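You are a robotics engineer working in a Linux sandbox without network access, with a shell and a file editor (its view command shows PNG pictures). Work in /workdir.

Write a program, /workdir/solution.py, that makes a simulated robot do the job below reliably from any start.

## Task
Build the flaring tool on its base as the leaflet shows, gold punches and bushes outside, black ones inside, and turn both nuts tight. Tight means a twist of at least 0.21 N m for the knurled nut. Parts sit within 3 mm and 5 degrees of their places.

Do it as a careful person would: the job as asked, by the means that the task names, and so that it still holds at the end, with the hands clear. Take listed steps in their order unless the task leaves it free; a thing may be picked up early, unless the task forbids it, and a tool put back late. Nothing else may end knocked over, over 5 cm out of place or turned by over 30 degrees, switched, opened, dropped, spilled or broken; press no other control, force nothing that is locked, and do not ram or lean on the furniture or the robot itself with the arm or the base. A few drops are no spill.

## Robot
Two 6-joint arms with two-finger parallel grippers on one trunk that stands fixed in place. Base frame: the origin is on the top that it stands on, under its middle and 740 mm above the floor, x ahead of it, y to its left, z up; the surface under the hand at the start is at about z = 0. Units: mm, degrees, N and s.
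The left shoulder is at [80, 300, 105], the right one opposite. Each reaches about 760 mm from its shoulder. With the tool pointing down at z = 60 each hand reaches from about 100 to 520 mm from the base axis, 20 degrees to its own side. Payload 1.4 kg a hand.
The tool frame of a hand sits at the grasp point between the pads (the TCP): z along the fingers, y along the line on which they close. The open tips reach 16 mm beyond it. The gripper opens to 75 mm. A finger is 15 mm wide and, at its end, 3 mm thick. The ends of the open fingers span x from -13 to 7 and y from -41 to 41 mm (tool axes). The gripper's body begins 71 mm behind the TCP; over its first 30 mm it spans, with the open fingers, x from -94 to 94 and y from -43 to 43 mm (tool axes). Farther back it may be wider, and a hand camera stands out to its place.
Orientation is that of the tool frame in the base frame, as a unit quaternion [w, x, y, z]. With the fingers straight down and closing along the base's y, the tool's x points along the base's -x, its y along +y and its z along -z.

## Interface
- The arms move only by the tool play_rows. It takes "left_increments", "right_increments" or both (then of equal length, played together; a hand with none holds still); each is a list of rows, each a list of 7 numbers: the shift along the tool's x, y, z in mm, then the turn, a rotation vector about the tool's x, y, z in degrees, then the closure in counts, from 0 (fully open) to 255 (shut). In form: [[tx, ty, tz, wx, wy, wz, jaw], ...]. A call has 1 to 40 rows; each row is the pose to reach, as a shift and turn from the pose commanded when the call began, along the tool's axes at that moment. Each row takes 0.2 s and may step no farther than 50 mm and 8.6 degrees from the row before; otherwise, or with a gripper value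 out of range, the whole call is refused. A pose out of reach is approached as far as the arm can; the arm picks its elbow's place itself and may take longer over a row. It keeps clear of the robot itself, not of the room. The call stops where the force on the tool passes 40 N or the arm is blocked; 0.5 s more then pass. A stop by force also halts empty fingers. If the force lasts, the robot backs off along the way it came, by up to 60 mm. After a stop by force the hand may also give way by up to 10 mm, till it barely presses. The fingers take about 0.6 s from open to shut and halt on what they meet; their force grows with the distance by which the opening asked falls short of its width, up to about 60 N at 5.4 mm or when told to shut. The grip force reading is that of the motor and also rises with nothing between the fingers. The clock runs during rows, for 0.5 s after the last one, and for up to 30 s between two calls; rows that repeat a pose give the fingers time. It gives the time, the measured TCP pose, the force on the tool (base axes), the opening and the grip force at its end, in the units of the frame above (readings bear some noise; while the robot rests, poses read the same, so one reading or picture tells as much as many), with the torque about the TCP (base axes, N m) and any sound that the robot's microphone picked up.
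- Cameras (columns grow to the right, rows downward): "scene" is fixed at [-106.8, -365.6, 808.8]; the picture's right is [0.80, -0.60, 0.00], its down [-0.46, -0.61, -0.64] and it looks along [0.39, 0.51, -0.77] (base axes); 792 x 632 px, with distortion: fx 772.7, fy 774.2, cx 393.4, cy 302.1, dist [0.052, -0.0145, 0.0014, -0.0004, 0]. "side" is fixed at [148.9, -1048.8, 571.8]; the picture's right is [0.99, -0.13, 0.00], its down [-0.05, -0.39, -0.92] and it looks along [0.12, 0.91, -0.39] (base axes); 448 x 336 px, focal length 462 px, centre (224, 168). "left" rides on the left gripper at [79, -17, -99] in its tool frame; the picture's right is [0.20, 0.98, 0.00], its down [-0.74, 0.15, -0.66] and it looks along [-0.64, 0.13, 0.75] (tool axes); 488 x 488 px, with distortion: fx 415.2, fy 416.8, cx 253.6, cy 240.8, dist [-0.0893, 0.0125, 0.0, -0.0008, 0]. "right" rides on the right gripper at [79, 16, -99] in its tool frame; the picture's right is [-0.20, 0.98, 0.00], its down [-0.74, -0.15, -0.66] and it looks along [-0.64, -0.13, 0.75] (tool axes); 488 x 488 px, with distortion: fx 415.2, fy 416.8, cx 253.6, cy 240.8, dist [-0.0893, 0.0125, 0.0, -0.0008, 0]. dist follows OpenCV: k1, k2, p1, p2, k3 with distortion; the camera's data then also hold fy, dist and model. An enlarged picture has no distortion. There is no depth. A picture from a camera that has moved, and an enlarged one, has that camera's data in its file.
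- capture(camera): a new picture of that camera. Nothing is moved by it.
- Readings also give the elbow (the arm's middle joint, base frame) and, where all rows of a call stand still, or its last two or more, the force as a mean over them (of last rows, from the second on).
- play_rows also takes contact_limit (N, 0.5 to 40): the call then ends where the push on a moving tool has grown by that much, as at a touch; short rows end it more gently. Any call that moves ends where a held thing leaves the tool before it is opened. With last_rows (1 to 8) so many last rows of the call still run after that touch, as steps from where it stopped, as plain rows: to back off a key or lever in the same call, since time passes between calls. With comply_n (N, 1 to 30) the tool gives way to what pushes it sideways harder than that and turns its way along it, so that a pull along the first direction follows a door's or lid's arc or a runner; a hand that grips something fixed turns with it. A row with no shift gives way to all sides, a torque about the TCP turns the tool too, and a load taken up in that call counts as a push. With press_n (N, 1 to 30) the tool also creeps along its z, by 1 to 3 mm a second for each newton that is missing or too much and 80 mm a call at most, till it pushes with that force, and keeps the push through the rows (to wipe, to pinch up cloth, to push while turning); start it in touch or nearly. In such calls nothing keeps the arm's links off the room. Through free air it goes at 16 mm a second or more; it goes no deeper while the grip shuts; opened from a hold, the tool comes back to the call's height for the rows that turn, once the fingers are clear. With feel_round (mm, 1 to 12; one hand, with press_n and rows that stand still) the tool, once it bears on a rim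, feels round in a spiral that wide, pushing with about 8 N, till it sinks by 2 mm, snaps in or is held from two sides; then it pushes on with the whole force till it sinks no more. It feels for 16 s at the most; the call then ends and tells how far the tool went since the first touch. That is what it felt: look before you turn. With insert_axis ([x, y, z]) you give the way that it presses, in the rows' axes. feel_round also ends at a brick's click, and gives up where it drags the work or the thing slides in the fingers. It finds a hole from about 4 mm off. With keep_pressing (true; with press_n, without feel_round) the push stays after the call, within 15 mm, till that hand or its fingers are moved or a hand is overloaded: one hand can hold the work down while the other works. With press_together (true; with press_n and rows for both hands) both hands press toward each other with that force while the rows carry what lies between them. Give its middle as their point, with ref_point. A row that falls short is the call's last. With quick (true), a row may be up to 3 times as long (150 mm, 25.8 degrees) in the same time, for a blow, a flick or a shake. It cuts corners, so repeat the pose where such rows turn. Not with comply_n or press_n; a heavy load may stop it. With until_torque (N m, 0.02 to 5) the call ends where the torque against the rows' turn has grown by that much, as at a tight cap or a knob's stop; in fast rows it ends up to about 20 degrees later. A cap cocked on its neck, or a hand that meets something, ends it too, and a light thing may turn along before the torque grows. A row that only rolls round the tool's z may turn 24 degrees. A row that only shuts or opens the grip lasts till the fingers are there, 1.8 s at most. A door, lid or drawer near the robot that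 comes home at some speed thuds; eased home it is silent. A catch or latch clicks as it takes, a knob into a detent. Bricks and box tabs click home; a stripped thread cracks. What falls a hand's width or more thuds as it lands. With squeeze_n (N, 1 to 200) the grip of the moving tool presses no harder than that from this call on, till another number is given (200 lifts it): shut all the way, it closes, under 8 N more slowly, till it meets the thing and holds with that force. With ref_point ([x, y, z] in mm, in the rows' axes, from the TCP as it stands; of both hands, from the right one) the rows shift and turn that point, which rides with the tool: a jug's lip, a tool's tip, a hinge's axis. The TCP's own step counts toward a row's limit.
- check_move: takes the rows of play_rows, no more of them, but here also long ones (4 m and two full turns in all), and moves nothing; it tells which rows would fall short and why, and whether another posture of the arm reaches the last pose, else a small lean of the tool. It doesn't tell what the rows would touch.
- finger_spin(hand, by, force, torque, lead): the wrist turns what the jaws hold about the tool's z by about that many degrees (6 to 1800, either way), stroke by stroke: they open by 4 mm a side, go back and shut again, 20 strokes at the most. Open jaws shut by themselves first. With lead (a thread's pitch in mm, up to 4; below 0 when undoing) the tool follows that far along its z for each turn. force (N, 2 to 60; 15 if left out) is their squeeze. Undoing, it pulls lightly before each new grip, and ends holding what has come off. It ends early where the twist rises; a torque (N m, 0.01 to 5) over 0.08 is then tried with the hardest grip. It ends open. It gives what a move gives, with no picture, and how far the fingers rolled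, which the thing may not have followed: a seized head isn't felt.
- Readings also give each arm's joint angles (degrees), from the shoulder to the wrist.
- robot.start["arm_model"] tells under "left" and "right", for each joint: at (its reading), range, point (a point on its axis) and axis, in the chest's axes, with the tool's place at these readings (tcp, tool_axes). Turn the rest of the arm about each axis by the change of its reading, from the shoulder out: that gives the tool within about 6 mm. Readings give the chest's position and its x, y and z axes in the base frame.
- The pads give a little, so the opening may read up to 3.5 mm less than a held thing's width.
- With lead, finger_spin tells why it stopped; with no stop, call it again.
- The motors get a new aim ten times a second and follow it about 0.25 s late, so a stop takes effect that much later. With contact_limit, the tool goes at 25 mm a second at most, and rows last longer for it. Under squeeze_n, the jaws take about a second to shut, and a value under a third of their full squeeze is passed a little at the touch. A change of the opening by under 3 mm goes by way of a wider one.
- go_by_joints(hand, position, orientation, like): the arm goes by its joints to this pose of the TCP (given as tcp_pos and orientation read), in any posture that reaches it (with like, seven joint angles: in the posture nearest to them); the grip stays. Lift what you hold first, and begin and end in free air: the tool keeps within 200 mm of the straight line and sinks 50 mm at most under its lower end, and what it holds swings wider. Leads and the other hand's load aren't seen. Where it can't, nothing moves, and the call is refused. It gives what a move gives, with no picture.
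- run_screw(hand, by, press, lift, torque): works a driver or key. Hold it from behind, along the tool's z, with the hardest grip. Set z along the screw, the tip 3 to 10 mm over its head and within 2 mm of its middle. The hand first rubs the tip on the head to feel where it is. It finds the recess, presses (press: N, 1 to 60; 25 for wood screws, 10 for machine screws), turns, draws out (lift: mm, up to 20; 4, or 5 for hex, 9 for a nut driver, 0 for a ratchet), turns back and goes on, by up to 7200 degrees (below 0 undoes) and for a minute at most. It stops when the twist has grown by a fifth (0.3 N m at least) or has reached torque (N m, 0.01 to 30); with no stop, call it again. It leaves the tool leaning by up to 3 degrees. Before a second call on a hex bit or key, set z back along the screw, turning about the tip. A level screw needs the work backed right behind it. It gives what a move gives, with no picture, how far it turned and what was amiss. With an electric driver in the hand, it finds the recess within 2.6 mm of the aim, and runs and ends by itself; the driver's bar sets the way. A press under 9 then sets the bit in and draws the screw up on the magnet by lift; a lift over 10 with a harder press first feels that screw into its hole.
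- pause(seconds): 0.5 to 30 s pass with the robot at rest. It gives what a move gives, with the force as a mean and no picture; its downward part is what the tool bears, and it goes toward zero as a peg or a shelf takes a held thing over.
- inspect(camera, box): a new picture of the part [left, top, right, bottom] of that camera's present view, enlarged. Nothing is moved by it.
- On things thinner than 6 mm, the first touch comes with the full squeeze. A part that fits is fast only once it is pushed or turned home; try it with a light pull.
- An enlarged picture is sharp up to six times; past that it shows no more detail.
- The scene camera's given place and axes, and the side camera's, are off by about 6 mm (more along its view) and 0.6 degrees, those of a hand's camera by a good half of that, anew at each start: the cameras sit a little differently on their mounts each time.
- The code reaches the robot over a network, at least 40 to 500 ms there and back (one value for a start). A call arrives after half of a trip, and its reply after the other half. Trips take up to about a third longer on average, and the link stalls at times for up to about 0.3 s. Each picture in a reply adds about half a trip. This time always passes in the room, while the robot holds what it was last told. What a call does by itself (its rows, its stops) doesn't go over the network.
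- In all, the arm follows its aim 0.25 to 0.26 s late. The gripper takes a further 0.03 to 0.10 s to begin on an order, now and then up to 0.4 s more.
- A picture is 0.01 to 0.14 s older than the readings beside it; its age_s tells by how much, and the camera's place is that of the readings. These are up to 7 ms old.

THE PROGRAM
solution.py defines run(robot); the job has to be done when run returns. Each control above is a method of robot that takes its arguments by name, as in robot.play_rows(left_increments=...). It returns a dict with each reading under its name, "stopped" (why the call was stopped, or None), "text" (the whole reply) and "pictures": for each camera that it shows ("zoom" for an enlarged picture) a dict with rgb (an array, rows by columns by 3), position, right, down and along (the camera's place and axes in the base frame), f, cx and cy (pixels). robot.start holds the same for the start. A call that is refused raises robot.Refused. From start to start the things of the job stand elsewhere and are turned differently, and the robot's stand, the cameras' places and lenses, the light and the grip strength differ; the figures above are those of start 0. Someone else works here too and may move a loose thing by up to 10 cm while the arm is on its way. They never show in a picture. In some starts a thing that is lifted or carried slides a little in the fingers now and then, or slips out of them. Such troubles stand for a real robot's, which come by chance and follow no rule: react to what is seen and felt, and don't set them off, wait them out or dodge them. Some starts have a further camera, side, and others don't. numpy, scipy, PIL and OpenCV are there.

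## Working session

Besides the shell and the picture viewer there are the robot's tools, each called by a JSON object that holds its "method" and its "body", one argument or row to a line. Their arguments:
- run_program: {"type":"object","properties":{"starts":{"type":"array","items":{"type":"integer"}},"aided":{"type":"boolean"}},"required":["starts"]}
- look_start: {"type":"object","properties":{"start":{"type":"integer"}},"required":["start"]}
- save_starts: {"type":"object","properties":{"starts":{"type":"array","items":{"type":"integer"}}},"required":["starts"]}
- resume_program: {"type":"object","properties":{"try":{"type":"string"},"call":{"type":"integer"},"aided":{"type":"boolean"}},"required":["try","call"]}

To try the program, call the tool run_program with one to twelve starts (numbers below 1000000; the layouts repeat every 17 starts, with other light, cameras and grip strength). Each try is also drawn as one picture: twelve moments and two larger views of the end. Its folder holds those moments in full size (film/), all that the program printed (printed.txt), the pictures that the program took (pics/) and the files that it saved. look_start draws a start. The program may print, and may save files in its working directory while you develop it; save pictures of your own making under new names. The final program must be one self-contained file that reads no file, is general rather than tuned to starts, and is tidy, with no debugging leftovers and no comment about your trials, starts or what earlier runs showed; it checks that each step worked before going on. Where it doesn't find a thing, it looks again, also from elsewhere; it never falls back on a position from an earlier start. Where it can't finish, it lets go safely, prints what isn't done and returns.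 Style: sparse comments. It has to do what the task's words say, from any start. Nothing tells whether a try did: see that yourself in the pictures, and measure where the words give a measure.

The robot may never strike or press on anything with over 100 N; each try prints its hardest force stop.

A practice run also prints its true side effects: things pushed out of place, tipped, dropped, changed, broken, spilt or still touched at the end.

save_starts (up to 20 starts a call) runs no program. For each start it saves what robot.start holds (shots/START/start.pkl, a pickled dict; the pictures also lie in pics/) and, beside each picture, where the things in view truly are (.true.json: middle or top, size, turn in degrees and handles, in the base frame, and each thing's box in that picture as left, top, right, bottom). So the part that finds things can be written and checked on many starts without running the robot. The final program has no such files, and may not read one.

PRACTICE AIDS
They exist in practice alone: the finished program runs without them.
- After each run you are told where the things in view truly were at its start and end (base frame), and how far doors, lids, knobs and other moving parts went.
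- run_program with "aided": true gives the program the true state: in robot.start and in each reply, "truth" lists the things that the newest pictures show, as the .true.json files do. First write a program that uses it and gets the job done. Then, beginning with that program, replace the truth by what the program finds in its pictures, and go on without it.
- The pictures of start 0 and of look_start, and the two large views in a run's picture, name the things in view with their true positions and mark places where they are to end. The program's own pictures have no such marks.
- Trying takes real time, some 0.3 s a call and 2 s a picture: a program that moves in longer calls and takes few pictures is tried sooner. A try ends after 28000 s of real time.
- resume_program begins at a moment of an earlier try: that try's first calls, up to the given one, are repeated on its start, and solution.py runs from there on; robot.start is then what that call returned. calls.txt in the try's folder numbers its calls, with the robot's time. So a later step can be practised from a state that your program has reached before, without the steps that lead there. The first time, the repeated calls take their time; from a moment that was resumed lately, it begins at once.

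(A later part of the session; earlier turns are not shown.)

```bash
cd /workdir; cat src/d_arm.py src/e_paths.py src/f_calib.py
```

```text
from c_vision import *


# ---------------------------------------------------------------- the arms

JOINT_LO, JOINT_HI = np.array([-100, -70, 18, -86, -80, -116]), np.array([100, 110, 165, 86.5, 80, 116])
SHOULDER, UPPER_ARM, FOREARM, CRANK, WRIST, TOOL = 20.1, 263.7, 252.1, 13.73, 73.4, (44.0, 0.0, 166.3)
TIP, FULL_OPEN = 16.0, 75.0
TIPS = np.array([0, 0, TIP])
# Sections of a finger: z, least x, thickness.
FINGER = np.array([(16, -5, 2.8), (6, -14.5, 4.8), (-10, -29, 7.6), (-25, -43, 14), (-42, -63, 21),
                   (-51, -93, 26), (-62, -93, 26)])
FINGER_FRONT = 5.5


def finger_spheres():
    rows = []
    for z in (15.6, 12, 6, 0, -8, -16, -25, -34, -42, -51, -60):
        back, thick = (np.interp(-z, -FINGER[:, 0], FINGER[:, k]) for k in (1, 2))
        margin = 0.4 + (15.6 - z) * 0.05
        for x in np.linspace(back, FINGER_FRONT, int((FINGER_FRONT - back) / (4 + margin * 2)) + 2):
            rows += [(x, y, z, margin) for y in np.linspace(margin * 0.8, thick, 2 + int(thick / 13))]
    return np.array(rows)


def body_spheres(side):
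    rows = [(x, y, -73, 14) for x in np.linspace(-83, -3, 8) for y in np.linspace(-34, 34, 7)]
    rows += [(-44, 0, z, 36) for z in (-105, -130)] + [(-44, y, -166, 42) for y in (-15, 15)]
    rows += [(87, -18 * side, -107, 21)] + [(x, -0.2 * x * side, -120, 14) for x in (0, 20, 40, 60, 75)]
    return np.array(rows, float)


FINGER_SPHERES = finger_spheres()
LINK_SPHERES = {1: [(0, 0, z, 52) for z in (60, 130, 200, 264)],
                2: [(-60, 0, z, 50) for z in (30, 90, 150, 200, 245)] + [(0, 0, 0, 52)],
                3: [(0, 0, 30, 42), (-45, 0, 73, 42), (45, 0, 73, 42)]}


class Trouble(Exception):
    """A step that did not work and may be tried again."""


def chain(q):
    """The frames of the links and of the tool, seen from the arm's own base."""
    q = np.moveaxis(np.asarray(q, float), -1, 0)
    crank = np.radians(CRANK)
    L = [turn(2, q[0]) @ shift(x=SHOULDER)]
    L.append(L[0] @ turn(1, q[1]))
    L.append(L[1] @ shift(z=UPPER_ARM) @ turn(1, q[2]))
    L.append(L[2] @ shift(-FOREARM * np.sin(crank), 0, FOREARM * np.cos(crank)) @ turn(1, q[3]))
    L.append(L[3] @ shift(z=WRIST) @ turn(0, q[4]))
    return L + [L[4] @ turn(2, q[5]) @ shift(*TOOL)]


def unchain(T):
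    W = T[..., :3, 3] - T[..., :3, :3] @ TOOL
    yaw = heading(W)
    R = turn(2, -yaw) @ T
    pitch = np.arctan2(R[..., 0, 2], R[..., 2, 2]) % (2 * np.pi)
    r = np.hypot(W[..., 0], W[..., 1]) - SHOULDER - WRIST * np.sin(pitch)
    z = W[..., 2] - WRIST * np.cos(pitch)
    bent = np.arccos(np.clip((r * r + z * z - UPPER_ARM ** 2 - FOREARM ** 2) / (2 * UPPER_ARM * FOREARM), -1, 1))
    q1 = np.degrees(np.arctan2(r, z) - np.arctan2(FOREARM * np.sin(bent), UPPER_ARM + FOREARM * np.cos(bent)))
    q2 = np.degrees(bent) + CRANK
    return np.stack([yaw, q1, q2, np.degrees(pitch) - q1 - q2, -np.degrees(np.arcsin(R[..., 1, 2].clip(-1, 1))),
                     np.degrees(np.arctan2(R[..., 1, 0], R[..., 1, 1]))], -1)


def jaw_counts(width):
    return int(round(255 * (1 - np.clip(width / FULL_OPEN, 0, 1))))


class Arm:
    """Joint angles and poses are true ones, but for aim and read, which are as the motors count them.

    errors: six joint offsets, four sags, shift and turn of the camera, tilt and shift of the base.
    """

    def __init__(self, robot, name):
        self.robot, self.name, self.side = robot, name, 1 if name == "left" else -1
        self.axis = np.array([60.0, 300.0 * self.side, 105.0])
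        self.jaw, self.held, self.grasp, self.load = 0, None, None, None
        self.take(robot.start)
        self.lose_track()
        self.given_mount = inv(shift(*self.axis) @ chain(self.read)[-1]) @ camera_pose(robot.start["pictures"][name])
        self.errors = np.zeros(21)
        self.body = body_spheres(self.side)
        self.rest = np.array([45.0 * self.side, -33, 120, 70, 0, 0])

    def take(self, reply):
        self.reply = reply
        R = Rotation.from_quat(np.roll(reply[self.name + "_orientation"], -1)).as_matrix()
        self.read = unchain(frame(R, reply[self.name + "_tcp_pos"] - self.axis))

    @property
    def width(self):
        return self.reply[self.name + "_width"]

    @property
    def mount(self):
        about_tips = shift(z=TIP) @ from_twist(np.r_[0, 0, 0, self.errors[13:16]]) @ shift(z=-TIP)
        return about_tips @ shift(*self.errors[10:13]) @ self.given_mount

    @property
    def stand(self):
        return from_twist(np.r_[self.axis + self.errors[18:], self.errors[16:18], 0])

    @property
    def q(self):
        return self.read + self.bend(self.read)

    @property
    def pose(self):
        return self.links(self.q)[-1]

    def links(self, q):
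        stand = self.stand
        return [stand @ T for T in chain(q)]

    def solve(self, T):
        return unchain(inv(self.stand) @ T)

    def slack(self, q):
        """Degrees left to the nearest joint limit."""
        q = q - self.errors[:6] - np.r_[0, self.errors[6:10], 0] * (0, 8, 4, 0, 0, 0)
        return np.minimum(q - JOINT_LO, JOINT_HI - q).min(-1)

    def gravity(self, q):
        L = chain(q)
        at = [T[..., :3, 3] for T in L]
        masses = [(1.4, (at[1] + at[2]) / 2), (1.0, (at[2] + at[3]) / 2), (0.8, (at[3] + at[4]) / 2),
                  (0.8, at[4] + 70 * L[5][..., :3, 2])]
        return np.stack([sum(m * (np.cross(p - at[j], -0.00981 * UP) * L[j][..., :3, int(j < 4)]).sum(-1)
                             for m, p in masses[j - 1:]) for j in range(1, 5)], -1)

    def bend(self, q):
        """True less read joint angles: an offset and a sag under the arm's weight."""
        out = np.zeros(np.shape(q)) + self.errors[:6]
        out[..., 1:5] += self.errors[6:10] * self.gravity(q)
        return out

    def as_read(self, q):
        return q - self.bend(q - self.bend(q))

    def hand_spheres(self, width):
        half = FINGER_SPHERES + (0, width / 2, 0, 0)
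        return np.concatenate([half, half * (1, -1, 1, 1), self.body])

    def hand_hulls(self, T):
        hulls = [apply(T, grid((-94, 8), (-46, 46), (-68, -85)).T)]
        for sign, (a, b) in itertools.product((-1, 1), zip(FINGER, FINGER[1:])):
            hulls.append(apply(T, [(x, sign * (self.width / 2 + y), z) for z, back, thick in (a, b)
                                   for x in (back, FINGER_FRONT) for y in (0, thick)]))
        return hulls

    def solids(self, margin=0.0):
        L = self.links(self.q)
        at = [T[:3, 3] for T in L]
        knee = apply(L[2], (-60, 0, 0))
        parts = [rod(self.axis * (1, 1, 0), self.axis + 40 * UP, 58), rod(at[1], apply(L[1], (0, 0, 310)), 52),
                 rod(knee - 40 * L[2][:3, 2], at[3] + 35 * L[2][:3, 2], 52),
                 box((-88, -45, -35), (88, 45, 110)).moved(L[3]),
                 box((-96, -66, -170), (10, 66, -20)).moved(L[5]), box((-45, -50, -25), (9, 50, 17)).moved(L[5]),
                 box((0, -34, -130), (104, 34, -90)).moved(L[5])]
        return [Solid(s.T, s.half + margin, s.rounded) for s in parts]

    def gaps(self, q, solids, width, load=None):
        """Clearance of the arm, with what it holds, at each row of joint angles."""
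        L = self.links(q)
        S = self.hand_spheres(width) if load is None else np.concatenate([self.hand_spheres(width), load])
        P = [apply(L[5], S[:, :3])] + [apply(L[k], np.array(v)[:, :3]) for k, v in LINK_SPHERES.items()]
        radii = np.concatenate([S[:, 3]] + [np.array(v)[:, 3] for v in LINK_SPHERES.values()])
        gap = clearance(np.concatenate(P, 1), radii, solids)
        folded = q[:, 2] > 110
        own = apply(inv(L[1][folded]) @ L[5][folded], S[:, :3])
        own[..., 2] -= own[..., 2].clip(-60, UPPER_ARM)
        gap[folded] = np.minimum(gap[folded], (norm(own, axis=2) - S[:, 3]).min(1) - 54)
        return gap

    def play(self, aims, **options):
        """Sends rows; returns why the arm stopped, if it did."""
        for first in range(0, len(aims), 40):
            part = np.array(aims[first:first + 40])
            rows = twist(inv(chain(self.aim)[-1]) @ chain(part)[-1]).round(3).tolist()
            self.take(self.robot.play_rows(**{self.name + "_increments": [r + [self.jaw] for r in rows]}, **options))
            stopped = self.reply["stopped"] or ("out of reach" in self.reply["text"] and "out of reach")
            if stopped:
                self.aim = self.stopped_at(np.concatenate([[self.aim], part]), stopped)
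                return stopped
            self.aim = part[-1]
        return None

    def stopped_at(self, aims, why):
        """A stop at a touch leaves the command on the rows' line; any other leaves it near the reading."""
        q = np.concatenate([np.linspace(a, b, 12) for a, b in zip(aims, aims[1:])])
        miss = norm(apply(chain(q)[-1], TIPS[None])[:, 0] - apply(chain(self.read)[-1], TIPS), axis=1)
        if "contact" in why and miss.min() < 6:
            self.doubt[:3, :3] += 0.5 * np.eye(3)
            return q[miss.argmin()]
        self.lose_track()
        return self.aim

    def lose_track(self):
        self.aim, self.doubt = self.read, np.diag([9.0] * 3 + [0.6] * 3)
        self.doubt_at = chain(self.aim)[-1][:3, 3]

    def resync(self):
        """After a free move: weighs the reading against the pose that is believed to be commanded."""
        A, R = chain(self.aim)[-1], chain(self.read)[-1]
        lever = np.eye(6)
        lever[:3, 3:] = np.radians(np.cross(np.eye(3), A[:3, 3] - self.doubt_at)).T
        about = shift(*A[:3, 3])
        miss = twist(inv(about) @ R @ inv(A) @ about)
        doubt = lever @ self.doubt @ lever.T + np.diag([0.01 + 20 * (norm(miss[:3]) > 8)] * 3 + [0.0005] * 3)
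        gain = doubt @ inv(doubt + np.diag([3.0] * 3 + [0.25] * 3))
        self.aim = unchain(about @ from_twist(gain @ miss) @ inv(about) @ A)
        self.doubt, self.doubt_at = doubt - gain @ doubt, A[:3, 3]

    def follow(self, path, step=44.0, hold=1, **options):
        """Goes through waypoints in joint space, easing in and out."""
        path = np.concatenate([[self.aim], self.as_read(np.array(path))])

        def between(t):
            return np.stack([np.interp(t, np.arange(len(path)), q) for q in path.T], -1)

        at = np.linspace(0, len(path) - 1, 1 + max(60, 3 * len(path)))
        T = chain(between(at))[-1]
        d = twist(inv(T[:-1]) @ T[1:])
        rows = np.r_[0, np.cumsum(np.maximum(norm(d[:, :3], axis=1) / step, norm(d[:, 3:], axis=1) / 7.6) + 1e-9)]
        n = int(rows[-1] + 0.95) + 1
        pace = np.minimum(1, 0.55 * np.minimum(np.arange(1, n + 1), np.arange(n, 0, -1)))
        aims = between(np.interp(np.cumsum(pace) / pace.sum() * rows[-1], rows, at))
        return self.play(list(aims) + [aims[-1]] * hold, **options)

    def line(self, T, start=None):
        start = self.pose if start is None else start
        d = twist(inv(start) @ T)
        n = int(max(norm(d[:3]) / 10, norm(d[3:]) / 4)) + 1
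        return self.solve(np.array([start @ from_twist(d * (k + 1) / n) for k in range(n)]))

    def slide(self, T, step=12.0, **options):
        return self.follow(self.line(T), step, 0, **options)

    def settle(self, T, within=0.5, tries=6):
        """Nudges the fingertips to a pose; the joints stick, so each nudge adds what is still missing."""
        goal = self.as_read(self.solve(T))
        nudge = np.zeros(6)
        for _ in range(tries):
            miss = norm((apply(self.pose, TIPS) - apply(T, TIPS)) * (1, 1, 0.6))
            if miss < within:
                break
            if miss > 8 or abs(goal + nudge - self.aim).max() > 3:
                self.slide(T, 5)
            else:
                nudge = np.clip(nudge + 0.6 * (goal - self.read), -0.8, 0.8)
                self.play([goal + nudge] * 2)

    def set_jaws(self, width, **options):
        self.jaw = jaw_counts(width)
        return self.play([self.aim], **options)

    def look(self, box=None):
        if box is None:
            picture = self.robot.capture(camera=self.name)["pictures"][self.name]
        else:
            picture = self.robot.inspect(camera=self.name, box=[int(v) for v in box])["pictures"]["zoom"]
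        return self.view_of(picture)

    def view_of(self, picture):
        self.read = unchain(shift(*-self.axis) @ camera_pose(picture) @ inv(self.given_mount))
        view = View(picture)
        view.arm, view.read = self, self.read
        self.repose(view)
        view.mask = cv2.dilate(view.paint(self.hand_hulls(view.tool)), np.ones((3, 3)),
                               iterations=int(1 + view.f[0] / 200))
        return view

    def repose(self, view):
        view.tool = self.links(view.read + self.bend(view.read))[-1]
        view.T = view.tool @ self.mount
from d_arm import *


# ---------------------------------------------------------------- free moves and viewpoints

JOINT_WEIGHT = np.array([1.0, 1.0, 0.8, 0.6, 0.6, 0.5])


def travel(a, b):
    return norm((a - b) * JOINT_WEIGHT, axis=-1)


def path_is_free(arm, way, solids, ends):
    """Far from its two ends a path needs more room than the ends themselves have."""
    q = np.concatenate([np.linspace(a, b, int(travel(a, b) / 1.5) + 2) for a, b in zip(way, way[1:])])
    tcp = arm.links(q)[-1][:, :3, 3]
    need = np.minimum(9, np.minimum(ends[0] - 0.8 + 0.1 * norm(tcp - tcp[0], axis=1),
                                    ends[1] - 0.8 + 0.1 * norm(tcp - tcp[-1], axis=1)))
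    return all((arm.gaps(q[k::5], solids, arm.width, arm.load) >= need[k::5]).all() for k in range(min(5, len(q))))


def route(arm, start, goal, solids):
    ends = arm.gaps(np.array([start, goal]), solids, arm.width, arm.load)

    def raised(q, by):
        T = shift(z=by) @ arm.links(q)[-1]
        up = arm.solve(T)
        if arm.slack(up) < 0:
            up = np.clip(up, JOINT_LO + arm.errors[:6], JOINT_HI + arm.errors[:6] - 2)
        return up

    def tucked(q):
        return np.array([q[0], -15, 100, 75, q[4], q[5]])

    leave = [[], [raised(start, 35)], [raised(start, 80)], [raised(start, 130)], [raised(start, 60), tucked(start)]]
    enter = [[], [raised(goal, 35)], [raised(goal, 80)], [raised(goal, 130)], [tucked(goal), raised(goal, 60)]]
    ways = [np.array([start] + a + b + [goal]) for a in leave for b in enter]
    ways.sort(key=lambda w: travel(w[1:], w[:-1]).sum())
    for way in ways:
        if path_is_free(arm, way, solids, ends):
            return way[1:]
    rng = np.random.default_rng(0)
    for _ in range(150):
        via = [np.clip(q + rng.normal(0, 1, 6) * (12, 12, 12, 12, 20, 30) - (0, 10, 0, 0, 0, 0),
                       JOINT_LO + 6, JOINT_HI - 6) for q in (start, goal)]
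        if path_is_free(arm, np.array([start] + via + [goal]), solids, ends):
            return via + [goal]
    raise Trouble("no free path for the %s arm" % arm.name)


def viewpoints(arm, point, distances):
    """Joint angles that show a point above the fingers, and the slant of each line of sight."""
    yaw, pitch, lean, far = grid(np.arange(0, 360, 15), (-30, -15, 0, 15, 30), (-30, -15, 0, 15, 30), distances)
    T = turn(2, yaw) @ DOWN @ turn(1, pitch) @ turn(0, lean)
    at = arm.mount[:3, 3] + far[:, None] * (arm.mount[:3, :3] @ unit(np.array([0, -0.2, 1])))
    T[:, :3, 3] = point - (T[:, :3, :3] @ at[..., None])[..., 0]
    q = arm.solve(T)
    ok = arm.slack(q) > 2
    eyes = (T[ok] @ arm.mount)[:, :3, 3]
    return q[ok], eyes, angle(eyes - point, UP)


def first_free(arm, q, cost, solids, width, need=9.0, load=None):
    order = np.argsort(cost)
    order = order[np.isfinite(cost[order])]
    for part in np.array_split(order, len(order) // 60 + 1) if len(order) else ():
        free = part[arm.gaps(q[part], solids, width, load) >= need]
        if len(free):
            return free[0]
    return None
from e_paths import *


# ---------------------------------------------------------------- calibration

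ERROR_SPREAD = np.r_[1.2, 1.2, 1.2, 2, 2, 2.5, 0.05, 0.08, 0.5, 0.6, [4.0] * 3, [0.3] * 3, 0.35, 0.35, 2, 2, 0.7]
ARM_NOISE = np.r_[[0.5] * 3, [0.12] * 3]


class Fingertips:
    """The outline that the two fingers show to their own camera."""
    CORNERS = np.array([(-29.3, 0.8, -10.6), (-14.8, 0, 5.4), (-5.1, 0, 15.6), (5.3, 0, 15.4), (5.4, 2.8, 16),
                        (5.3, 4.8, 5.4), (5.3, 7.4, -9.6)])
    lo = hi = np.array([0, 0, TIP])
    solids = ()

    def __init__(self, width):
        ends = [(self.CORNERS + (0, width / 2, 0)) * (1, s, 1) for s in (-1, 1)]
        self.sides = [(a, b) for e in ends for a, b in zip(e, e[1:])]

    def outline(self, eye, spacing):
        t = np.linspace(0.15, 0.85, 8)[:, None]
        return (np.concatenate([a + (b - a) * t for a, b in self.sides]),
                np.repeat([unit(b - a) for a, b in self.sides], len(t), 0))


def fit_fingertips(view):
    view.mask[:] = 0
    tips = Thing(Fingertips(view.arm.width), view.tool)
    sight = unit(tips.centre - view.eye) @ view.tool[:3, :3]
    return Fit([view], [tips], (8, 8, 8, 0.01, 0.01, 0.01), axes=view.tool[:3, :3], reach=1.0, search=11,
               tries=[np.r_[d * sight, 0, 0, 0] for d in np.arange(-18, 19, 1.5)])


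class Calibration:
    """Finds joint offsets, sag and camera mounts from views of things that lie flat on the table."""

    def __init__(self, arms):
        self.arms, self.marks, self.sights = arms, [], []
        self.centre = {arm: np.zeros(21) for arm in arms}
        self.spread = {arm: ERROR_SPREAD.copy() for arm in arms}

    def set_mount(self, arm, fit):
        arm.errors[10:13] -= twist(inv(fit.pivot) @ fit.move @ fit.pivot)[:3]
        self.centre[arm][10:13], self.spread[arm][10:13] = arm.errors[10:13], 0.05

    def landmark(self, T):
        self.marks.append((twist(T)[[0, 1, 5]],) * 2)
        return len(self.marks) - 1

    def pose(self, mark):
        x, y, yaw = self.marks[mark][1]
        return flat(x, y, 0, yaw)

    def add(self, view, mark, fit):
        seen = fit.move @ fit.pivot
        lever = np.eye(6)
        lever[:3, 3:] = np.radians(np.cross(np.eye(3), seen[:3, 3] - view.tool[:3, 3])).T
        C = inv(fit.info + 1e-3 * np.eye(6)) + lever * ARM_NOISE ** 2 @ lever.T
        self.sights.append((view.arm, view.read, mark, inv(view.T) @ seen, inv(fit.T) @ seen,
                            np.linalg.cholesky(inv(C)).T))

    def misfit(self, x):
        marks = x[42:].reshape(-1, 3)
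        out = []
        for arm, errors in zip(self.arms, x[:42].reshape(2, 21)):
            arm.errors = errors
            own = [s[1:] for s in self.sights if s[0] is arm]
            if own:
                q, mark, seen, offset, weight = map(np.array, zip(*own))
                T = flat(*marks[mark, :2].T, 0, marks[mark, 2]) @ offset
                d = twist(inv(arm.links(q + arm.bend(q))[-1] @ arm.mount @ seen) @ T)
                out.append((weight @ d[..., None])[..., 0])
        return np.concatenate(out)

    def solve(self):
        centre = np.concatenate([self.centre[a] for a in self.arms] + [m[0] for m in self.marks])
        prior = 1 / np.concatenate([self.spread[a] for a in self.arms] + [(15, 15, 2)] * len(self.marks)) ** 2
        x = np.concatenate([a.errors for a in self.arms] + [m[1] for m in self.marks])
        for k in range(4):
            r = self.misfit(x)
            weight = np.repeat(1 / (1 + (r * r).sum(1) / 30) if k else np.ones(len(r)), 6)
            J = np.stack([(self.misfit(x + d) - r).ravel() for d in np.eye(len(x)) * 1e-3], 1) / 1e-3
            x = x - np.linalg.solve(J.T * weight @ J + np.diag(prior), J.T @ (weight * r.ravel()) + prior * (x - centre))
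        self.marks = [(m[0], now) for m, now in zip(self.marks, x[42:].reshape(-1, 3))]
        return self.misfit(x)
```

```bash
cd /workdir; cat src/h_plan.py src/i_bench.py src/j_survey.py src/k_skills.py
```

```text
from g_find import *


# ---------------------------------------------------------------- choosing holds

def holds(shape):
    """Poses that a part may have in the tool frame, and a cost for each."""
    if shape.round:
        lean, depth, offset, roll = grid(np.arange(-70, 71, 5) if shape is not NUT else [0], (3, 7, 11, 13), [0], [0])
    else:
        lean, depth, offset, roll = grid(np.arange(-35, 36, 5), (7, 10.5, 13), (-30, -15, 0, 15, 30), (-10, -5, 0, 5, 10))
    G = shift(z=depth) @ turn(1, lean) @ turn(0, roll) @ DOWN @ shift(-offset, 0, -shape.grip)
    return G, 0.4 * depth + 4 * (depth > 12) + 0.012 * offset ** 2 + 2.5 * abs(roll) + 0.05 * abs(lean)


def twins(shape, T):
    """Poses in which a part looks the same and the jaws could close on it about level."""
    if not shape.round:
        return T @ turn(2, [0, 180])
    if abs(T[2, 2]) > 0.94:
        return T @ turn(2, np.arange(0, 360, 15))
    out = T @ turn(2, heading(T[2, :2]) + (np.arange(-30, 31, 5) + [[0], [180]]).ravel())
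    return np.concatenate([out, out @ shift(z=shape.hi[2]) @ DOWN]) if shape in (DOWEL, SPRING) else out


class Site:
    """The ways in which an arm can come straight down to a part at T, or set it there, with each hold.

    The way down starts rise above T; the jaws may open at any of the heights in drops.
    """

    def __init__(self, arm, shape, G, T, rise, solids, gape, drops=(0,), screens=()):
        self.arm, self.width = arm, min(shape.width + gape, FULL_OPEN)
        self.solids = solids + Thing(shape, T).solids()
        poses = twins(shape, T)
        self.drop = np.repeat(drops, len(poses)).astype(float)
        self.poses = np.tile(poses, (len(drops), 1, 1))
        self.tool = self.poses @ inv(G)[:, None]
        self.rises = self.drop + (rise - self.drop) * np.array([0, 0.1, 0.25, 0.45, 0.7, 1])[:, None]
        slack = np.minimum(*[arm.slack(arm.solve(shift(z=z) @ self.tool)) for z in self.rises[[0, -1]]])
        tilt = angle(self.tool[..., :3, 2], -UP)
        roll = abs(90 - angle(self.tool[..., :3, 1], UP)) * shape.round
        eyes = (shift(z=rise) @ self.tool @ arm.mount)[..., :3, 3]
        blind = sum(s.blocks(T[:3, 3] + rise * UP, eyes, -4) for s in screens)
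        cost = (40 / np.maximum(slack, 1) + 0.05 * tilt + 0.6 * roll + 0.5 * self.drop + 8 * blind
                + 0.3 * np.maximum(angle(eyes - T[:3, 3] - rise * UP, UP) - 65, 0))
        low = (shift(z=self.drop) @ self.tool)[..., 2, :]
        on_table = low[..., 3] + TIP * low[..., 2] - 5 * abs(low[..., 0]) - self.width / 2 * abs(low[..., 1]) < 0.5
        self.cost = np.where((slack > 1.5) & ~on_table, cost, np.inf)

    def best(self, hold, limit=np.inf):
        order = np.argsort(self.cost[hold])
        order = order[self.cost[hold, order] < limit]
        for part in np.split(order, [4, 16]):
            for z in self.rises:
                if len(part):
                    q = self.arm.solve(shift(z=z[part]) @ self.tool[hold, part])
                    part = part[(self.arm.gaps(q, self.solids, self.width) > 0.5) & (self.arm.slack(q) > 1)]
            if len(part):
                return Stop(self, hold, part[0])
        return None


class Stop:
    def __init__(self, site, hold, k):
        self.cost, self.width, self.drop = site.cost[hold, k], site.width, site.drop[k]
        self.part, self.tool, self.rise = site.poses[k], site.tool[hold, k], site.rises[-1, k]


def best_pair(pick, place, hold_cost, limit=np.inf):
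    """The cheapest hold that serves at both sites: its cost, its number and the two stops."""
    least = place.cost.min(1)
    bound = hold_cost + pick.cost.min(1) + least
    best = None
    for hold in np.argsort(bound):
        if bound[hold] >= limit:
            break
        first = pick.best(hold, limit - hold_cost[hold] - least[hold])
        second = first and place.best(hold, limit - hold_cost[hold] - first.cost)
        if second:
            best = hold_cost[hold] + first.cost + second.cost, hold, first, second
            limit = best[0] - 2
    return best
from h_plan import *


# ---------------------------------------------------------------- what is known of the table

FIXTURES = ([rod((0, 0, 0), (0, 0, 110), 58), rod((0, 0, 60), (-170, 0, 560), 30)]
            + [box((20, y - 105, 0), (100, y + 105, 5)) for y in (-300, 300)])


class Bench:
    def __init__(self, robot):
        self.robot = robot
        self.arms = [Arm(robot, "left"), Arm(robot, "right")]
        self.scene_pose = camera_pose(robot.start["pictures"]["scene"])
        self.things, self.walls, self.base = [], [], None

    def other(self, arm):
        return self.arms[arm is self.arms[0]]

    def room(self, *but):
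        return FIXTURES + self.walls + solids_of(t for t in self.things if t not in but and t.on not in self.arms)

    def group(self, thing):
        return [thing] + [t for t in self.things if t.on is thing]

    def relocate(self, thing, T):
        move = T @ inv(thing.T)
        for t in self.group(thing):
            t.T = move @ t.T

    def go(self, arm, q, hold=1):
        stopped = arm.follow(route(arm, arm.q, q, self.room() + self.other(arm).solids(30)), hold=hold)
        if stopped:
            raise Trouble("the %s arm was stopped: %s" % (arm.name, stopped))
        log('   go',arm.name,twist(inv(chain(arm.aim)[-1]) @ chain(arm.read)[-1]),np.sqrt(np.diag(arm.doubt)))
        if arm.held is None:
            arm.resync()

    def park(self, arm):
        if travel(arm.q, arm.rest) > 6:
            self.go(arm, arm.rest)

    def choose_rest(self, arm):
        """The folded posture that hides least of the table from the scene camera."""
        P = grid(np.arange(120, 640, 20), np.arange(-520, 620, 20), [0]).T
        read, ranked = arm.read, []
        for yaw, fold in itertools.product((-25, 0, 25, 50), ((-33, 120, 70), (-15, 120, 58), (-35, 110, 80))):
            arm.read = np.array([yaw * arm.side, *fold, 0, 0.0])
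            ranked.append((hidden(P, self.scene_pose[:3, 3], arm.solids()).sum() - 0.3 * yaw, list(arm.read)))
        arm.read, arm.rest = read, np.array(min(ranked)[1])

    def scene_view(self, box=None):
        if box is None:
            picture = self.robot.capture(camera="scene")["pictures"]["scene"]
        else:
            picture = self.robot.inspect(camera="scene", box=[int(v) for v in box])["pictures"]["zoom"]
        view = View(picture, self.scene_pose)
        view.paint([s.corners() for s in FIXTURES + self.arms[0].solids() + self.arms[1].solids()], view.mask)
        return view
from i_bench import *


# ---------------------------------------------------------------- the first look round

def calibrate(bench):
    """Each arm looks at the base and the board from several sides."""
    calibration = Calibration(bench.arms)
    marks = {thing: calibration.landmark(thing.T) for thing in (bench.base, bench.board)}
    for arm in bench.arms:
        visited, good = [], 0
        while good < 7 and len(visited) < 12:
            target = bench.board if arm.side > 0 and len(visited) % 3 != 2 else bench.base
            point = target.T[:3, 3] + 30 * UP
            q, eyes, slant = viewpoints(arm, point, (280, 340, 420))
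            cost = 3 * np.maximum(slant - 45, 0) + 0.15 * travel(q, arm.q) + 0.1 * norm(eyes - point, axis=1)
            cost -= np.min([travel(q, v) for v in visited], 0) if visited else 0
            k = first_free(arm, q, cost, bench.room() + bench.other(arm).solids(), FULL_OPEN)
            if k is None:
                raise Trouble("the %s arm finds no place to look from" % arm.name)
            bench.go(arm, q[k], hold=3)
            if not visited:
                calibration.set_mount(arm, fit_fingertips(arm.look((110, 100, 400, 390))))
            visited.append(q[k])
            view, used = arm.look(), False
            for thing in sorted(marks, key=lambda t: t is not target):
                arm.repose(view)
                if thing is target or view.shows(view.project(thing.centre[None]))[0]:
                    group = bench.group(thing)
                    search, spin = (55, 6) if good + used == 0 else (25, 3) if good < 4 else (10, 0)
                    fit = Fit([view], group, (15, 15, 15, 3, 3, 3), bench.room(*group), reach=6 if good < 3 else 4,
                              search=search, tries=spins(view.eye - thing.centre, spin))
                    if fit.support > 0.5 and fit.count > 150:
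                        calibration.add(view, marks[thing], fit)
                        calibration.solve()
                        used = True
                        for t, mark in marks.items():
                            bench.relocate(t, calibration.pose(mark))
            good += used
        bench.park(arm)
from j_survey import *


# ---------------------------------------------------------------- picking and placing

class Seat:
    """A part's place on the base. At each gate (a height of its underside) it meets something that it must pass."""

    def __init__(self, shape, x, z, gates, drops=(0,)):
        self.shape, self.T, self.gates, self.drops = shape, shift(x, 0, z), np.array(gates) - z, drops
        self.thing = None


def assembly_steps():
    def pair(shape, x, *rest):
        return [Seat(shape, s * x, *rest) for s in (-1, 1)]

    def four(shapes, *rest):
        return pair(shapes["black"], INNER, *rest) + pair(shapes["gold"], OUTER, *rest)

    posts = (POST_TOP, 99)
    return [pair(DOWEL, PIN, 6, [20]), [Seat(DIE_PLATE, 0, 20, [46], (0, 4, 8))], four(BUSH, 21, [34], (0, 3, 6)),
            pair(COLLAR, POST, 20, posts, (0, 8, 20)), pair(SPRING, POST, 30, posts, (0, 10)),
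            [Seat(PUNCH_PLATE, 0, 68, posts)], four(PUNCH, 52, [82, 70], (0, 3, 6, 10)),
            [Seat(BACKING_PLATE, 0, 92, posts)], pair(NUT, POST, POST_TOP, [POST_TOP])]


PICK_RISE, HOVER = 45, 10


def pick_site(bench, arm, thing, G):
    return Site(arm, thing.shape, G, thing.T, PICK_RISE, bench.room(thing), 12,
                screens=[s for s in bench.room(thing) if s.distance(thing.centre) < 70])


def seat_site(bench, arm, thing, seat, G):
    return Site(arm, seat.shape, G, bench.base.T @ seat.T, seat.gates[0] + HOVER, bench.room(thing), 8, seat.drops,
                bench.base.solids()[1:])


def plan_direct(bench, thing, seat):
    G, cost = holds(thing.shape)
    best = None
    for arm in bench.arms:
        pair = best_pair(pick_site(bench, arm, thing, G), seat_site(bench, arm, thing, seat, G), cost,
                         best[0] if best else np.inf)
        best = (pair[0], arm, pair[2], pair[3]) if pair else best
    return best


def refit(bench, thing, view, search=10.0):
    group = bench.group(thing)
    return Fit([view], group, (6, 6, 0.7, 0.7, 0.7, 5), bench.room(*group), reach=2.5, search=search)


def fit_held(bench, arm, view, sigma):
    thing = arm.held
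    thing.T = view.tool @ arm.grasp
    fit = Fit([view], [thing], sigma, bench.room(), axes=view.tool[:3, :3], reach=2.0)
    return fit


def pick(bench, arm, thing, stop):
    bench.park(bench.other(arm))
    arm.jaw = jaw_counts(stop.width)
    bench.go(arm, arm.solve(shift(z=stop.rise) @ stop.tool), hold=3)
    fit = refit(bench, thing, arm.look())
    thing.T, tool = fit.T, fit.move @ stop.tool
    arm.slide(shift(z=22) @ tool, 14)
    view = arm.look()
    fit = refit(bench, thing, view, 0)
    thing.T, tool = fit.T, fit.move @ tool
    if arm.slide(shift(z=1) @ tool, 5, contact_limit=16):
        raise Trouble("the fingers met something beside the %s" % thing.shape.name)
    arm.settle(tool, 0.7, 4)
    before = arm.pose
    arm.set_jaws(0)
    arm.play([arm.aim] * 2)
    log('  grip', arm.width, twist(inv(tool) @ before), twist(inv(tool) @ arm.pose))
    if abs(arm.width - thing.shape.width + 1.5) > 3.5:
        raise Trouble("the jaws did not close on the %s" % thing.shape.name)
    G = inv(stop.tool) @ stop.part
    slip = inv(arm.pose) @ tool
    arm.held, arm.grasp, thing.on = thing, shift(slip[0, 3], 0, slip[2, 3]) @ G, arm
    arm.slide(shift(z=stop.rise) @ arm.pose, 10)
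    fit = fit_held(bench, arm, arm.look(), (1, 0.3, 0.7, 0.7, 2, 0.7))
    arm.grasp = inv(arm.pose) @ fit.T
    arm.load = np.c_[apply(arm.grasp, thing.shape.spheres[:, :3]), thing.shape.spheres[:, 3]]


def sight(bench, arm):
    """Sees the held part and the base in one picture; gives how the base seems moved."""
    view = arm.look()
    fit = fit_held(bench, arm, view, (0.7, 0.3, 0.5, 0.5, 1.5, 0.5))
    arm.grasp = inv(view.tool) @ fit.T
    group = bench.group(bench.base)
    return Fit([view], group, (3, 3, 1, 0.3, 0.3, 1), bench.room(*group) + arm.held.solids(), reach=3).move


def place(bench, arm, seat):
    thing = arm.held
    stop = seat_site(bench, arm, thing, seat, arm.grasp[None]).best(0)
    if stop is None:
        raise Trouble("no way to set down the %s" % thing.shape.name)
    log('  place', stop.cost, stop.drop, arm.solve(stop.tool))
    move = np.eye(4)

    def tool(height):
        return move @ shift(z=height) @ stop.part @ inv(arm.grasp)

    def miss(height):
        return (arm.pose @ arm.grasp)[:3, 3] - (tool(height) @ arm.grasp)[:3, 3]

    bench.go(arm, arm.solve(tool(stop.rise)), hold=3)
    move = sight(bench, arm)
    for gate in seat.gates:
        for attempt in range(4):
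            arm.slide(tool(gate + 3), 4)
            if gate == seat.gates[0] or attempt:
                move = sight(bench, arm)
            arm.settle(tool(gate + 2), 0.45)
            log('  at gate', gate, miss(gate + 2))
            if seat.shape is NUT:
                return stop, move
            goal = max(gate - 7, stop.drop)
            stopped = arm.slide(tool(goal), 2.5, contact_limit=16)
            log('  probe', miss(goal), arm.reply[arm.name + '_contact_force'])
            if miss(goal)[2] < 3.5:
                break
        else:
            raise Trouble("the %s does not go in" % thing.shape.name)
    arm.slide(tool(stop.drop - 1), 5, contact_limit=14)
    log('  home', miss(stop.drop), arm.reply[arm.name + '_contact_force'])
    sight(bench, arm)
    arm.set_jaws(stop.width)
    thing.T, thing.on, arm.held, arm.load, seat.thing = bench.base.T @ seat.T, bench.base, None, None, thing
    arm.slide(shift(z=max(30, stop.rise - stop.drop)) @ arm.pose, 12)
    view = arm.look()
    group = [t for t in bench.group(bench.base) if t is not thing]
    move = Fit([view], group, (3, 3, 1, 0.3, 0.3, 1), thing.solids(), reach=3).move
    Fit([view], [Thing(thing.shape, move @ thing.T)], (0.3, 0.3, 8, 0.5, 0.5, 0.5),
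        [s.moved(move) for s in solids_of(group)], reach=2, search=12)
```

```bash
cd /workdir; cat dev/devrun.py dev/sol_skills.py dev/truth.py dev/mock.py dev/draw.py; cat tools/montage.py; ls runs/022_start0 runs/022_start6 runs/022_start14; nproc
```

```text
"""dev only: logging of fits and moves, truth seeding"""
import sys,os,time,traceback; sys.path[:0]=['/workdir/dev','/workdir/src']
from truth import *
import c_vision
from draw import draw
np.set_printoptions(linewidth=200,suppress=True,precision=1)
LOG=open('log.txt','a'); T0=time.time(); N=[0]; ROBOT=[None]
def log(*a): print('%4d %4d'%(time.time()-T0,ROBOT[0].t if ROBOT[0] else 0),*a,file=LOG,flush=True)
class Spy:
    def __init__(s,r): s.r=r; s.start=r.start; s.Refused=r.Refused; s.t=0; s.n=0; ROBOT[0]=s; s.views=[]
    def __getattr__(s,k):
        f=getattr(s.r,k)
        def g(**kw):
            o=f(**kw); s.n+=1; s.t=o.get('time_s',s.t)
            if o.get('stopped'): log('   STOP',k,s.n,o['stopped'])
            if k=='finger_spin' or 'sound' in o.get('text','').lower() or any(w in o.get('text','') for w in('click','thud','crack','slid','left the','out of reach','short')): log('   TEXT',s.n,' | '.join(l for l in o['text'].split('\n') if not l.startswith(('left_','right_','chest','time_s')))[:400],o.get('left_joint angles'),o.get('right_joint angles'))
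            return o
        return g
PEND=[]
def flush_pics():
    if not PEND: return
    views=[]
    for f in PEND:
        for m in f.marks:
            if not any(m[0] is v for v in views): views.append(m[0])
    for v in views:
        N[0]+=1; os.makedirs('fits',exist_ok=True)
        cv2.imwrite('fits/%04d.jpg'%v.__dict__.setdefault('number',N[0]),draw(v,PEND,1.5,mask=False),[1,85])
    PEND.clear()
_init=c_vision.Fit.__init__; _vinit=c_vision.View.__init__
def vinit(s,*a,**k):
    flush_pics(); _vinit(s,*a,**k); s.number=ROBOT[0].n if ROBOT[0] else 0
def init(s,views,things,*a,**k):
    _init(s,views,things,*a,**k)
    if not QUIET[0]:
        PEND.append(s)
        log('   fit#%d %-13s sup %.2f n %d'%(getattr(views[0],'number',0),getattr(things[0].shape,'name','tips'),s.support,s.count),twist(inv(s.pivot)@s.move@s.pivot),s.spread[:3].round(2))
QUIET=[False]
c_vision.Fit.__init__=init; c_vision.View.__init__=vinit
def start_number(): return int(os.getcwd().split('start')[-1].split('_')[0])
import builtins; builtins.log=log
def seed(bench):
    from b_shapes import BOARD,BASE,RACK,Thing,BOARD_STOCK
    L=layout(start_number()); B=board_pose(L)
    bench.board=Thing(BOARD,B); bench.base=Thing(BASE,base_pose(L)); bench.things=[bench.board,bench.base]
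    bench.things+=[Thing(sh,B@shift(x,y,z),bench.board) for sh,x,y,z in BOARD_STOCK]
    for t in L:
        sh=NAMES[t['name']]
        if sh in (DOWEL,DIE_PLATE,PUNCH_PLATE,BACKING_PLATE): bench.things.append(Thing(sh,flat(*t['centre'],t['yaw'])@shift(z=-sh.hi[2]/2)))
        if sh is BACKING_PLATE:
            for s in (-1,1):
                T=flat(*t['centre'][:2],0,t['yaw'])@shift(y=90*s)
                if T[0,3]<t['centre'][0]: bench.things.append(Thing(RACK,T@turn(2,90)))
    bench.walls=[box((600,-400,0),(900,500,300)),box((-300,max(B[1,3]+340,500),0),(900,1200,900))]
import b_shapes
SHAPES={s.name:s for s in list(vars(b_shapes).values())+list(b_shapes.BUSH.values())+list(b_shapes.PUNCH.values()) if isinstance(s,b_shapes.Shape)}
class _P(pickle.Pickler):
    def persistent_id(s,o):
        if isinstance(o,b_shapes.Shape): return o.name
        if isinstance(o,Spy): return 'robot'
class _U(pickle.Unpickler):
    def persistent_load(s,k): return ROBOT[0] if k=='robot' else SHAPES[k]
def save(o,name=None):
    os.makedirs('state',exist_ok=True)
    with open(name or 'state/%d.pkl'%ROBOT[0].n,'wb') as f: _P(f).dump(o)
def load(f): return _U(open(f,'rb')).load()
import sys; sys.path.insert(0,'/workdir/dev')
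from devrun import *
from k_skills import *
def run(robot):
    robot=Spy(robot)
    b=Bench(robot); seed(b)
    try:
        for a in b.arms: b.park(a)
        QUIET[0]=True; calibrate(b); QUIET[0]=False
        for a in b.arms: log(a.errors)
        for step in assembly_steps():
            for seat in step:
                c=[t for t in b.things if t.shape is seat.shape and t.on is not b.base]
                if not c: continue
                p=plan_direct(b,c[0],seat)
                if not p: log('no plan',seat.shape.name); continue
                _,arm,s1,s2=p; G=inv(s1.tool)@s1.part
                save(b); log("==",robot.n,seat.shape.name,round(p[0],1),arm.name,'lean',round(float(angle(G[:3,2],-UP)*np.sign(G[0,2]))),'at',apply(G,(0,0,seat.shape.grip)))
                pick(b,arm,c[0],s1); r=place(b,arm,seat)
                if seat.shape is NUT:
                    arm.slide(shift(z=-5)@arm.pose,2,contact_limit=10); log(robot.n,arm.pose[:3,3],arm.q)
                    for k in range(3):
                        arm.take(robot.finger_spin(hand=arm.name,by=1800,force=20,torque=0.3,lead=1.5)); log(robot.n,arm.pose[:3,3],arm.q,arm.width); arm.look()
                    return
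    except Exception: log(traceback.format_exc())
    finally: flush_pics()
import sys; sys.path.insert(0,'/workdir/src')
from e_paths import *
NAMES={'tool base':BASE,'die plate':DIE_PLATE,'punch plate':PUNCH_PLATE,'backing plate':BACKING_PLATE,'dowel pin':DOWEL,'brass collar':COLLAR,'die spring':SPRING,
 'gold die bush':BUSH['gold'],'black die bush':BUSH['black'],'gold punch':PUNCH['gold'],'black punch':PUNCH['black']}
import json,glob,pickle
def layout(s):
    out=[]
    for f in glob.glob(f'/workdir/shots/{s%17}/pics/*.true.json'):
        for t in json.load(open(f))['things']:
            if not any(o['name']==t['name'] and norm(np.subtract(o['centre'],t['centre']))<3 for o in out): out.append(t)
    return out
def board_pose(L):
    b=[t for t in L if 'bush' in t['name']]; yaw=b[0]['yaw']+90
    g=[t for t in b if 'gold' in t['name']]; k=[t for t in b if 'black' in t['name']]
    R=turn(2,yaw); loc=apply(inv(R),[t['centre'] for t in b]); x=loc[:,0].mean()+78
    if len(g)==2: y=max(apply(inv(R),[t['centre'] for t in g])[:,1])-78
    elif len(k)==2: y=min(apply(inv(R),[t['centre'] for t in k])[:,1])+78
    else: y=loc[:,1].mean()
    return R@shift(x,y,0)
def base_pose(L):
    t=[t for t in L if t['name']=='tool base'][0]; return flat(*t['centre'][:2],0,t['yaw'])
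from truth import *
import copy
class Mock:
    class Refused(Exception): pass
    def __init__(s,n):
        s.start=pickle.load(open(f'/workdir/shots/{n%17}/start.pkl','rb')); s.r={k:v for k,v in s.start.items() if k!='pictures'}
        s.arms={h:Arm(s,h) for h in ('left','right')}; s.T={h:a.pose for h,a in s.arms.items()}; s.calls=0; s.r['text']=''; s.r['stopped']=None
    def play_rows(s,left_increments=None,right_increments=None,**k):
        s.r=dict(s.r); s.calls+=1
        for h,rows in (('left',left_increments),('right',right_increments)):
            if rows:
                assert len(rows)<=40
                T=[np.eye(4)]+[from_twist(r[:6]) for r in rows]
                for a,b in zip(T,T[1:]):
                    d=twist(inv(a)@b); assert norm(d[:3])<50 and norm(d[3:])<8.6,d
                s.T[h]=s.T[h]@T[-1]; x,y,z,w=Rotation.from_matrix(s.T[h][:3,:3]).as_quat()
                s.r[h+'_tcp_pos']=list(s.T[h][:3,3]); s.r[h+'_orientation']=[w,x,y,z]; s.r[h+'_width']=75*(1-rows[-1][6]/255)
                s.r['time_s']+=0.2*len(rows)+0.7
        return s.r
    def capture(s,camera):
        p=dict(s.start['pictures'][camera])
        if camera in s.T:
            C=s.T[camera]@s.arms[camera].given_mount; p.update(right=C[:3,0],down=C[:3,1],along=C[:3,2],position=C[:3,3])
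        return {'pictures':{camera:p}}
    def inspect(s,camera,box): return {'pictures':{'zoom':s.capture(camera)['pictures'][camera]}}
import sys; sys.path[:0]=['/workdir/tools']
from montage import montage
import cv2,numpy as np
def draw(view,fits=(),scale=1.0,gain=1.0,mask=False):
    im=view.rgb[:,:,::-1]
    if gain!=1: im=np.uint8(255*(im/255.)**(1/gain))
    im=im.copy()
    if mask: im[cv2.morphologyEx(view.mask,cv2.MORPH_GRADIENT,np.ones((2,2)))>0]=(255,0,255)
    im=cv2.resize(im,None,fx=scale,fy=scale,interpolation=cv2.INTER_CUBIC)
    for f in fits:
        for v,uv,w in f.marks:
            if v is view:
                for p,k in zip(uv,w):
                    q=(p+.5)*scale-.5; cv2.circle(im,(int(round(q[0])),int(round(q[1]))),0 if scale<1.5 else 1,(0,255,0) if k>.15 else (0,0,255),-1)
    return im
import sys,cv2,numpy as np
def montage(files,out,cols=2,scale=1.0,labels=None):
    ims=[cv2.imread(f) if isinstance(f,str) else f for f in files]
    ims=[cv2.resize(i,None,fx=scale,fy=scale,interpolation=cv2.INTER_CUBIC if scale>1 else cv2.INTER_AREA) for i in ims]
    h=max(i.shape[0] for i in ims);w=max(i.shape[1] for i in ims)
    rows=(len(ims)+cols-1)//cols
    M=np.zeros((rows*h,cols*w,3),np.uint8)
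    for k,i in enumerate(ims):
        i=i.copy()
        lab=labels[k] if labels else (files[k][-28:] if isinstance(files[k],str) else str(k))
        cv2.putText(i,lab,(4,16),0,0.5,(0,255,255),1)
        M[k//cols*h:k//cols*h+i.shape[0],k%cols*w:k%cols*w+i.shape[1]]=i
    cv2.imwrite(out,M)
if __name__=='__main__':
    montage(sys.argv[4:],sys.argv[1],int(sys.argv[2]),float(sys.argv[3]))
runs/022_start0:
calls.txt
film
film.png
fits
log.txt
pics
printed.txt
solution.py
state

runs/022_start14:
calls.txt
film
film.png
fits
log.txt
pics
printed.txt
solution.py
state

runs/022_start6:
calls.txt
film
film.png
fits
log.txt
pics
printed.txt
solution.py
state
2
```

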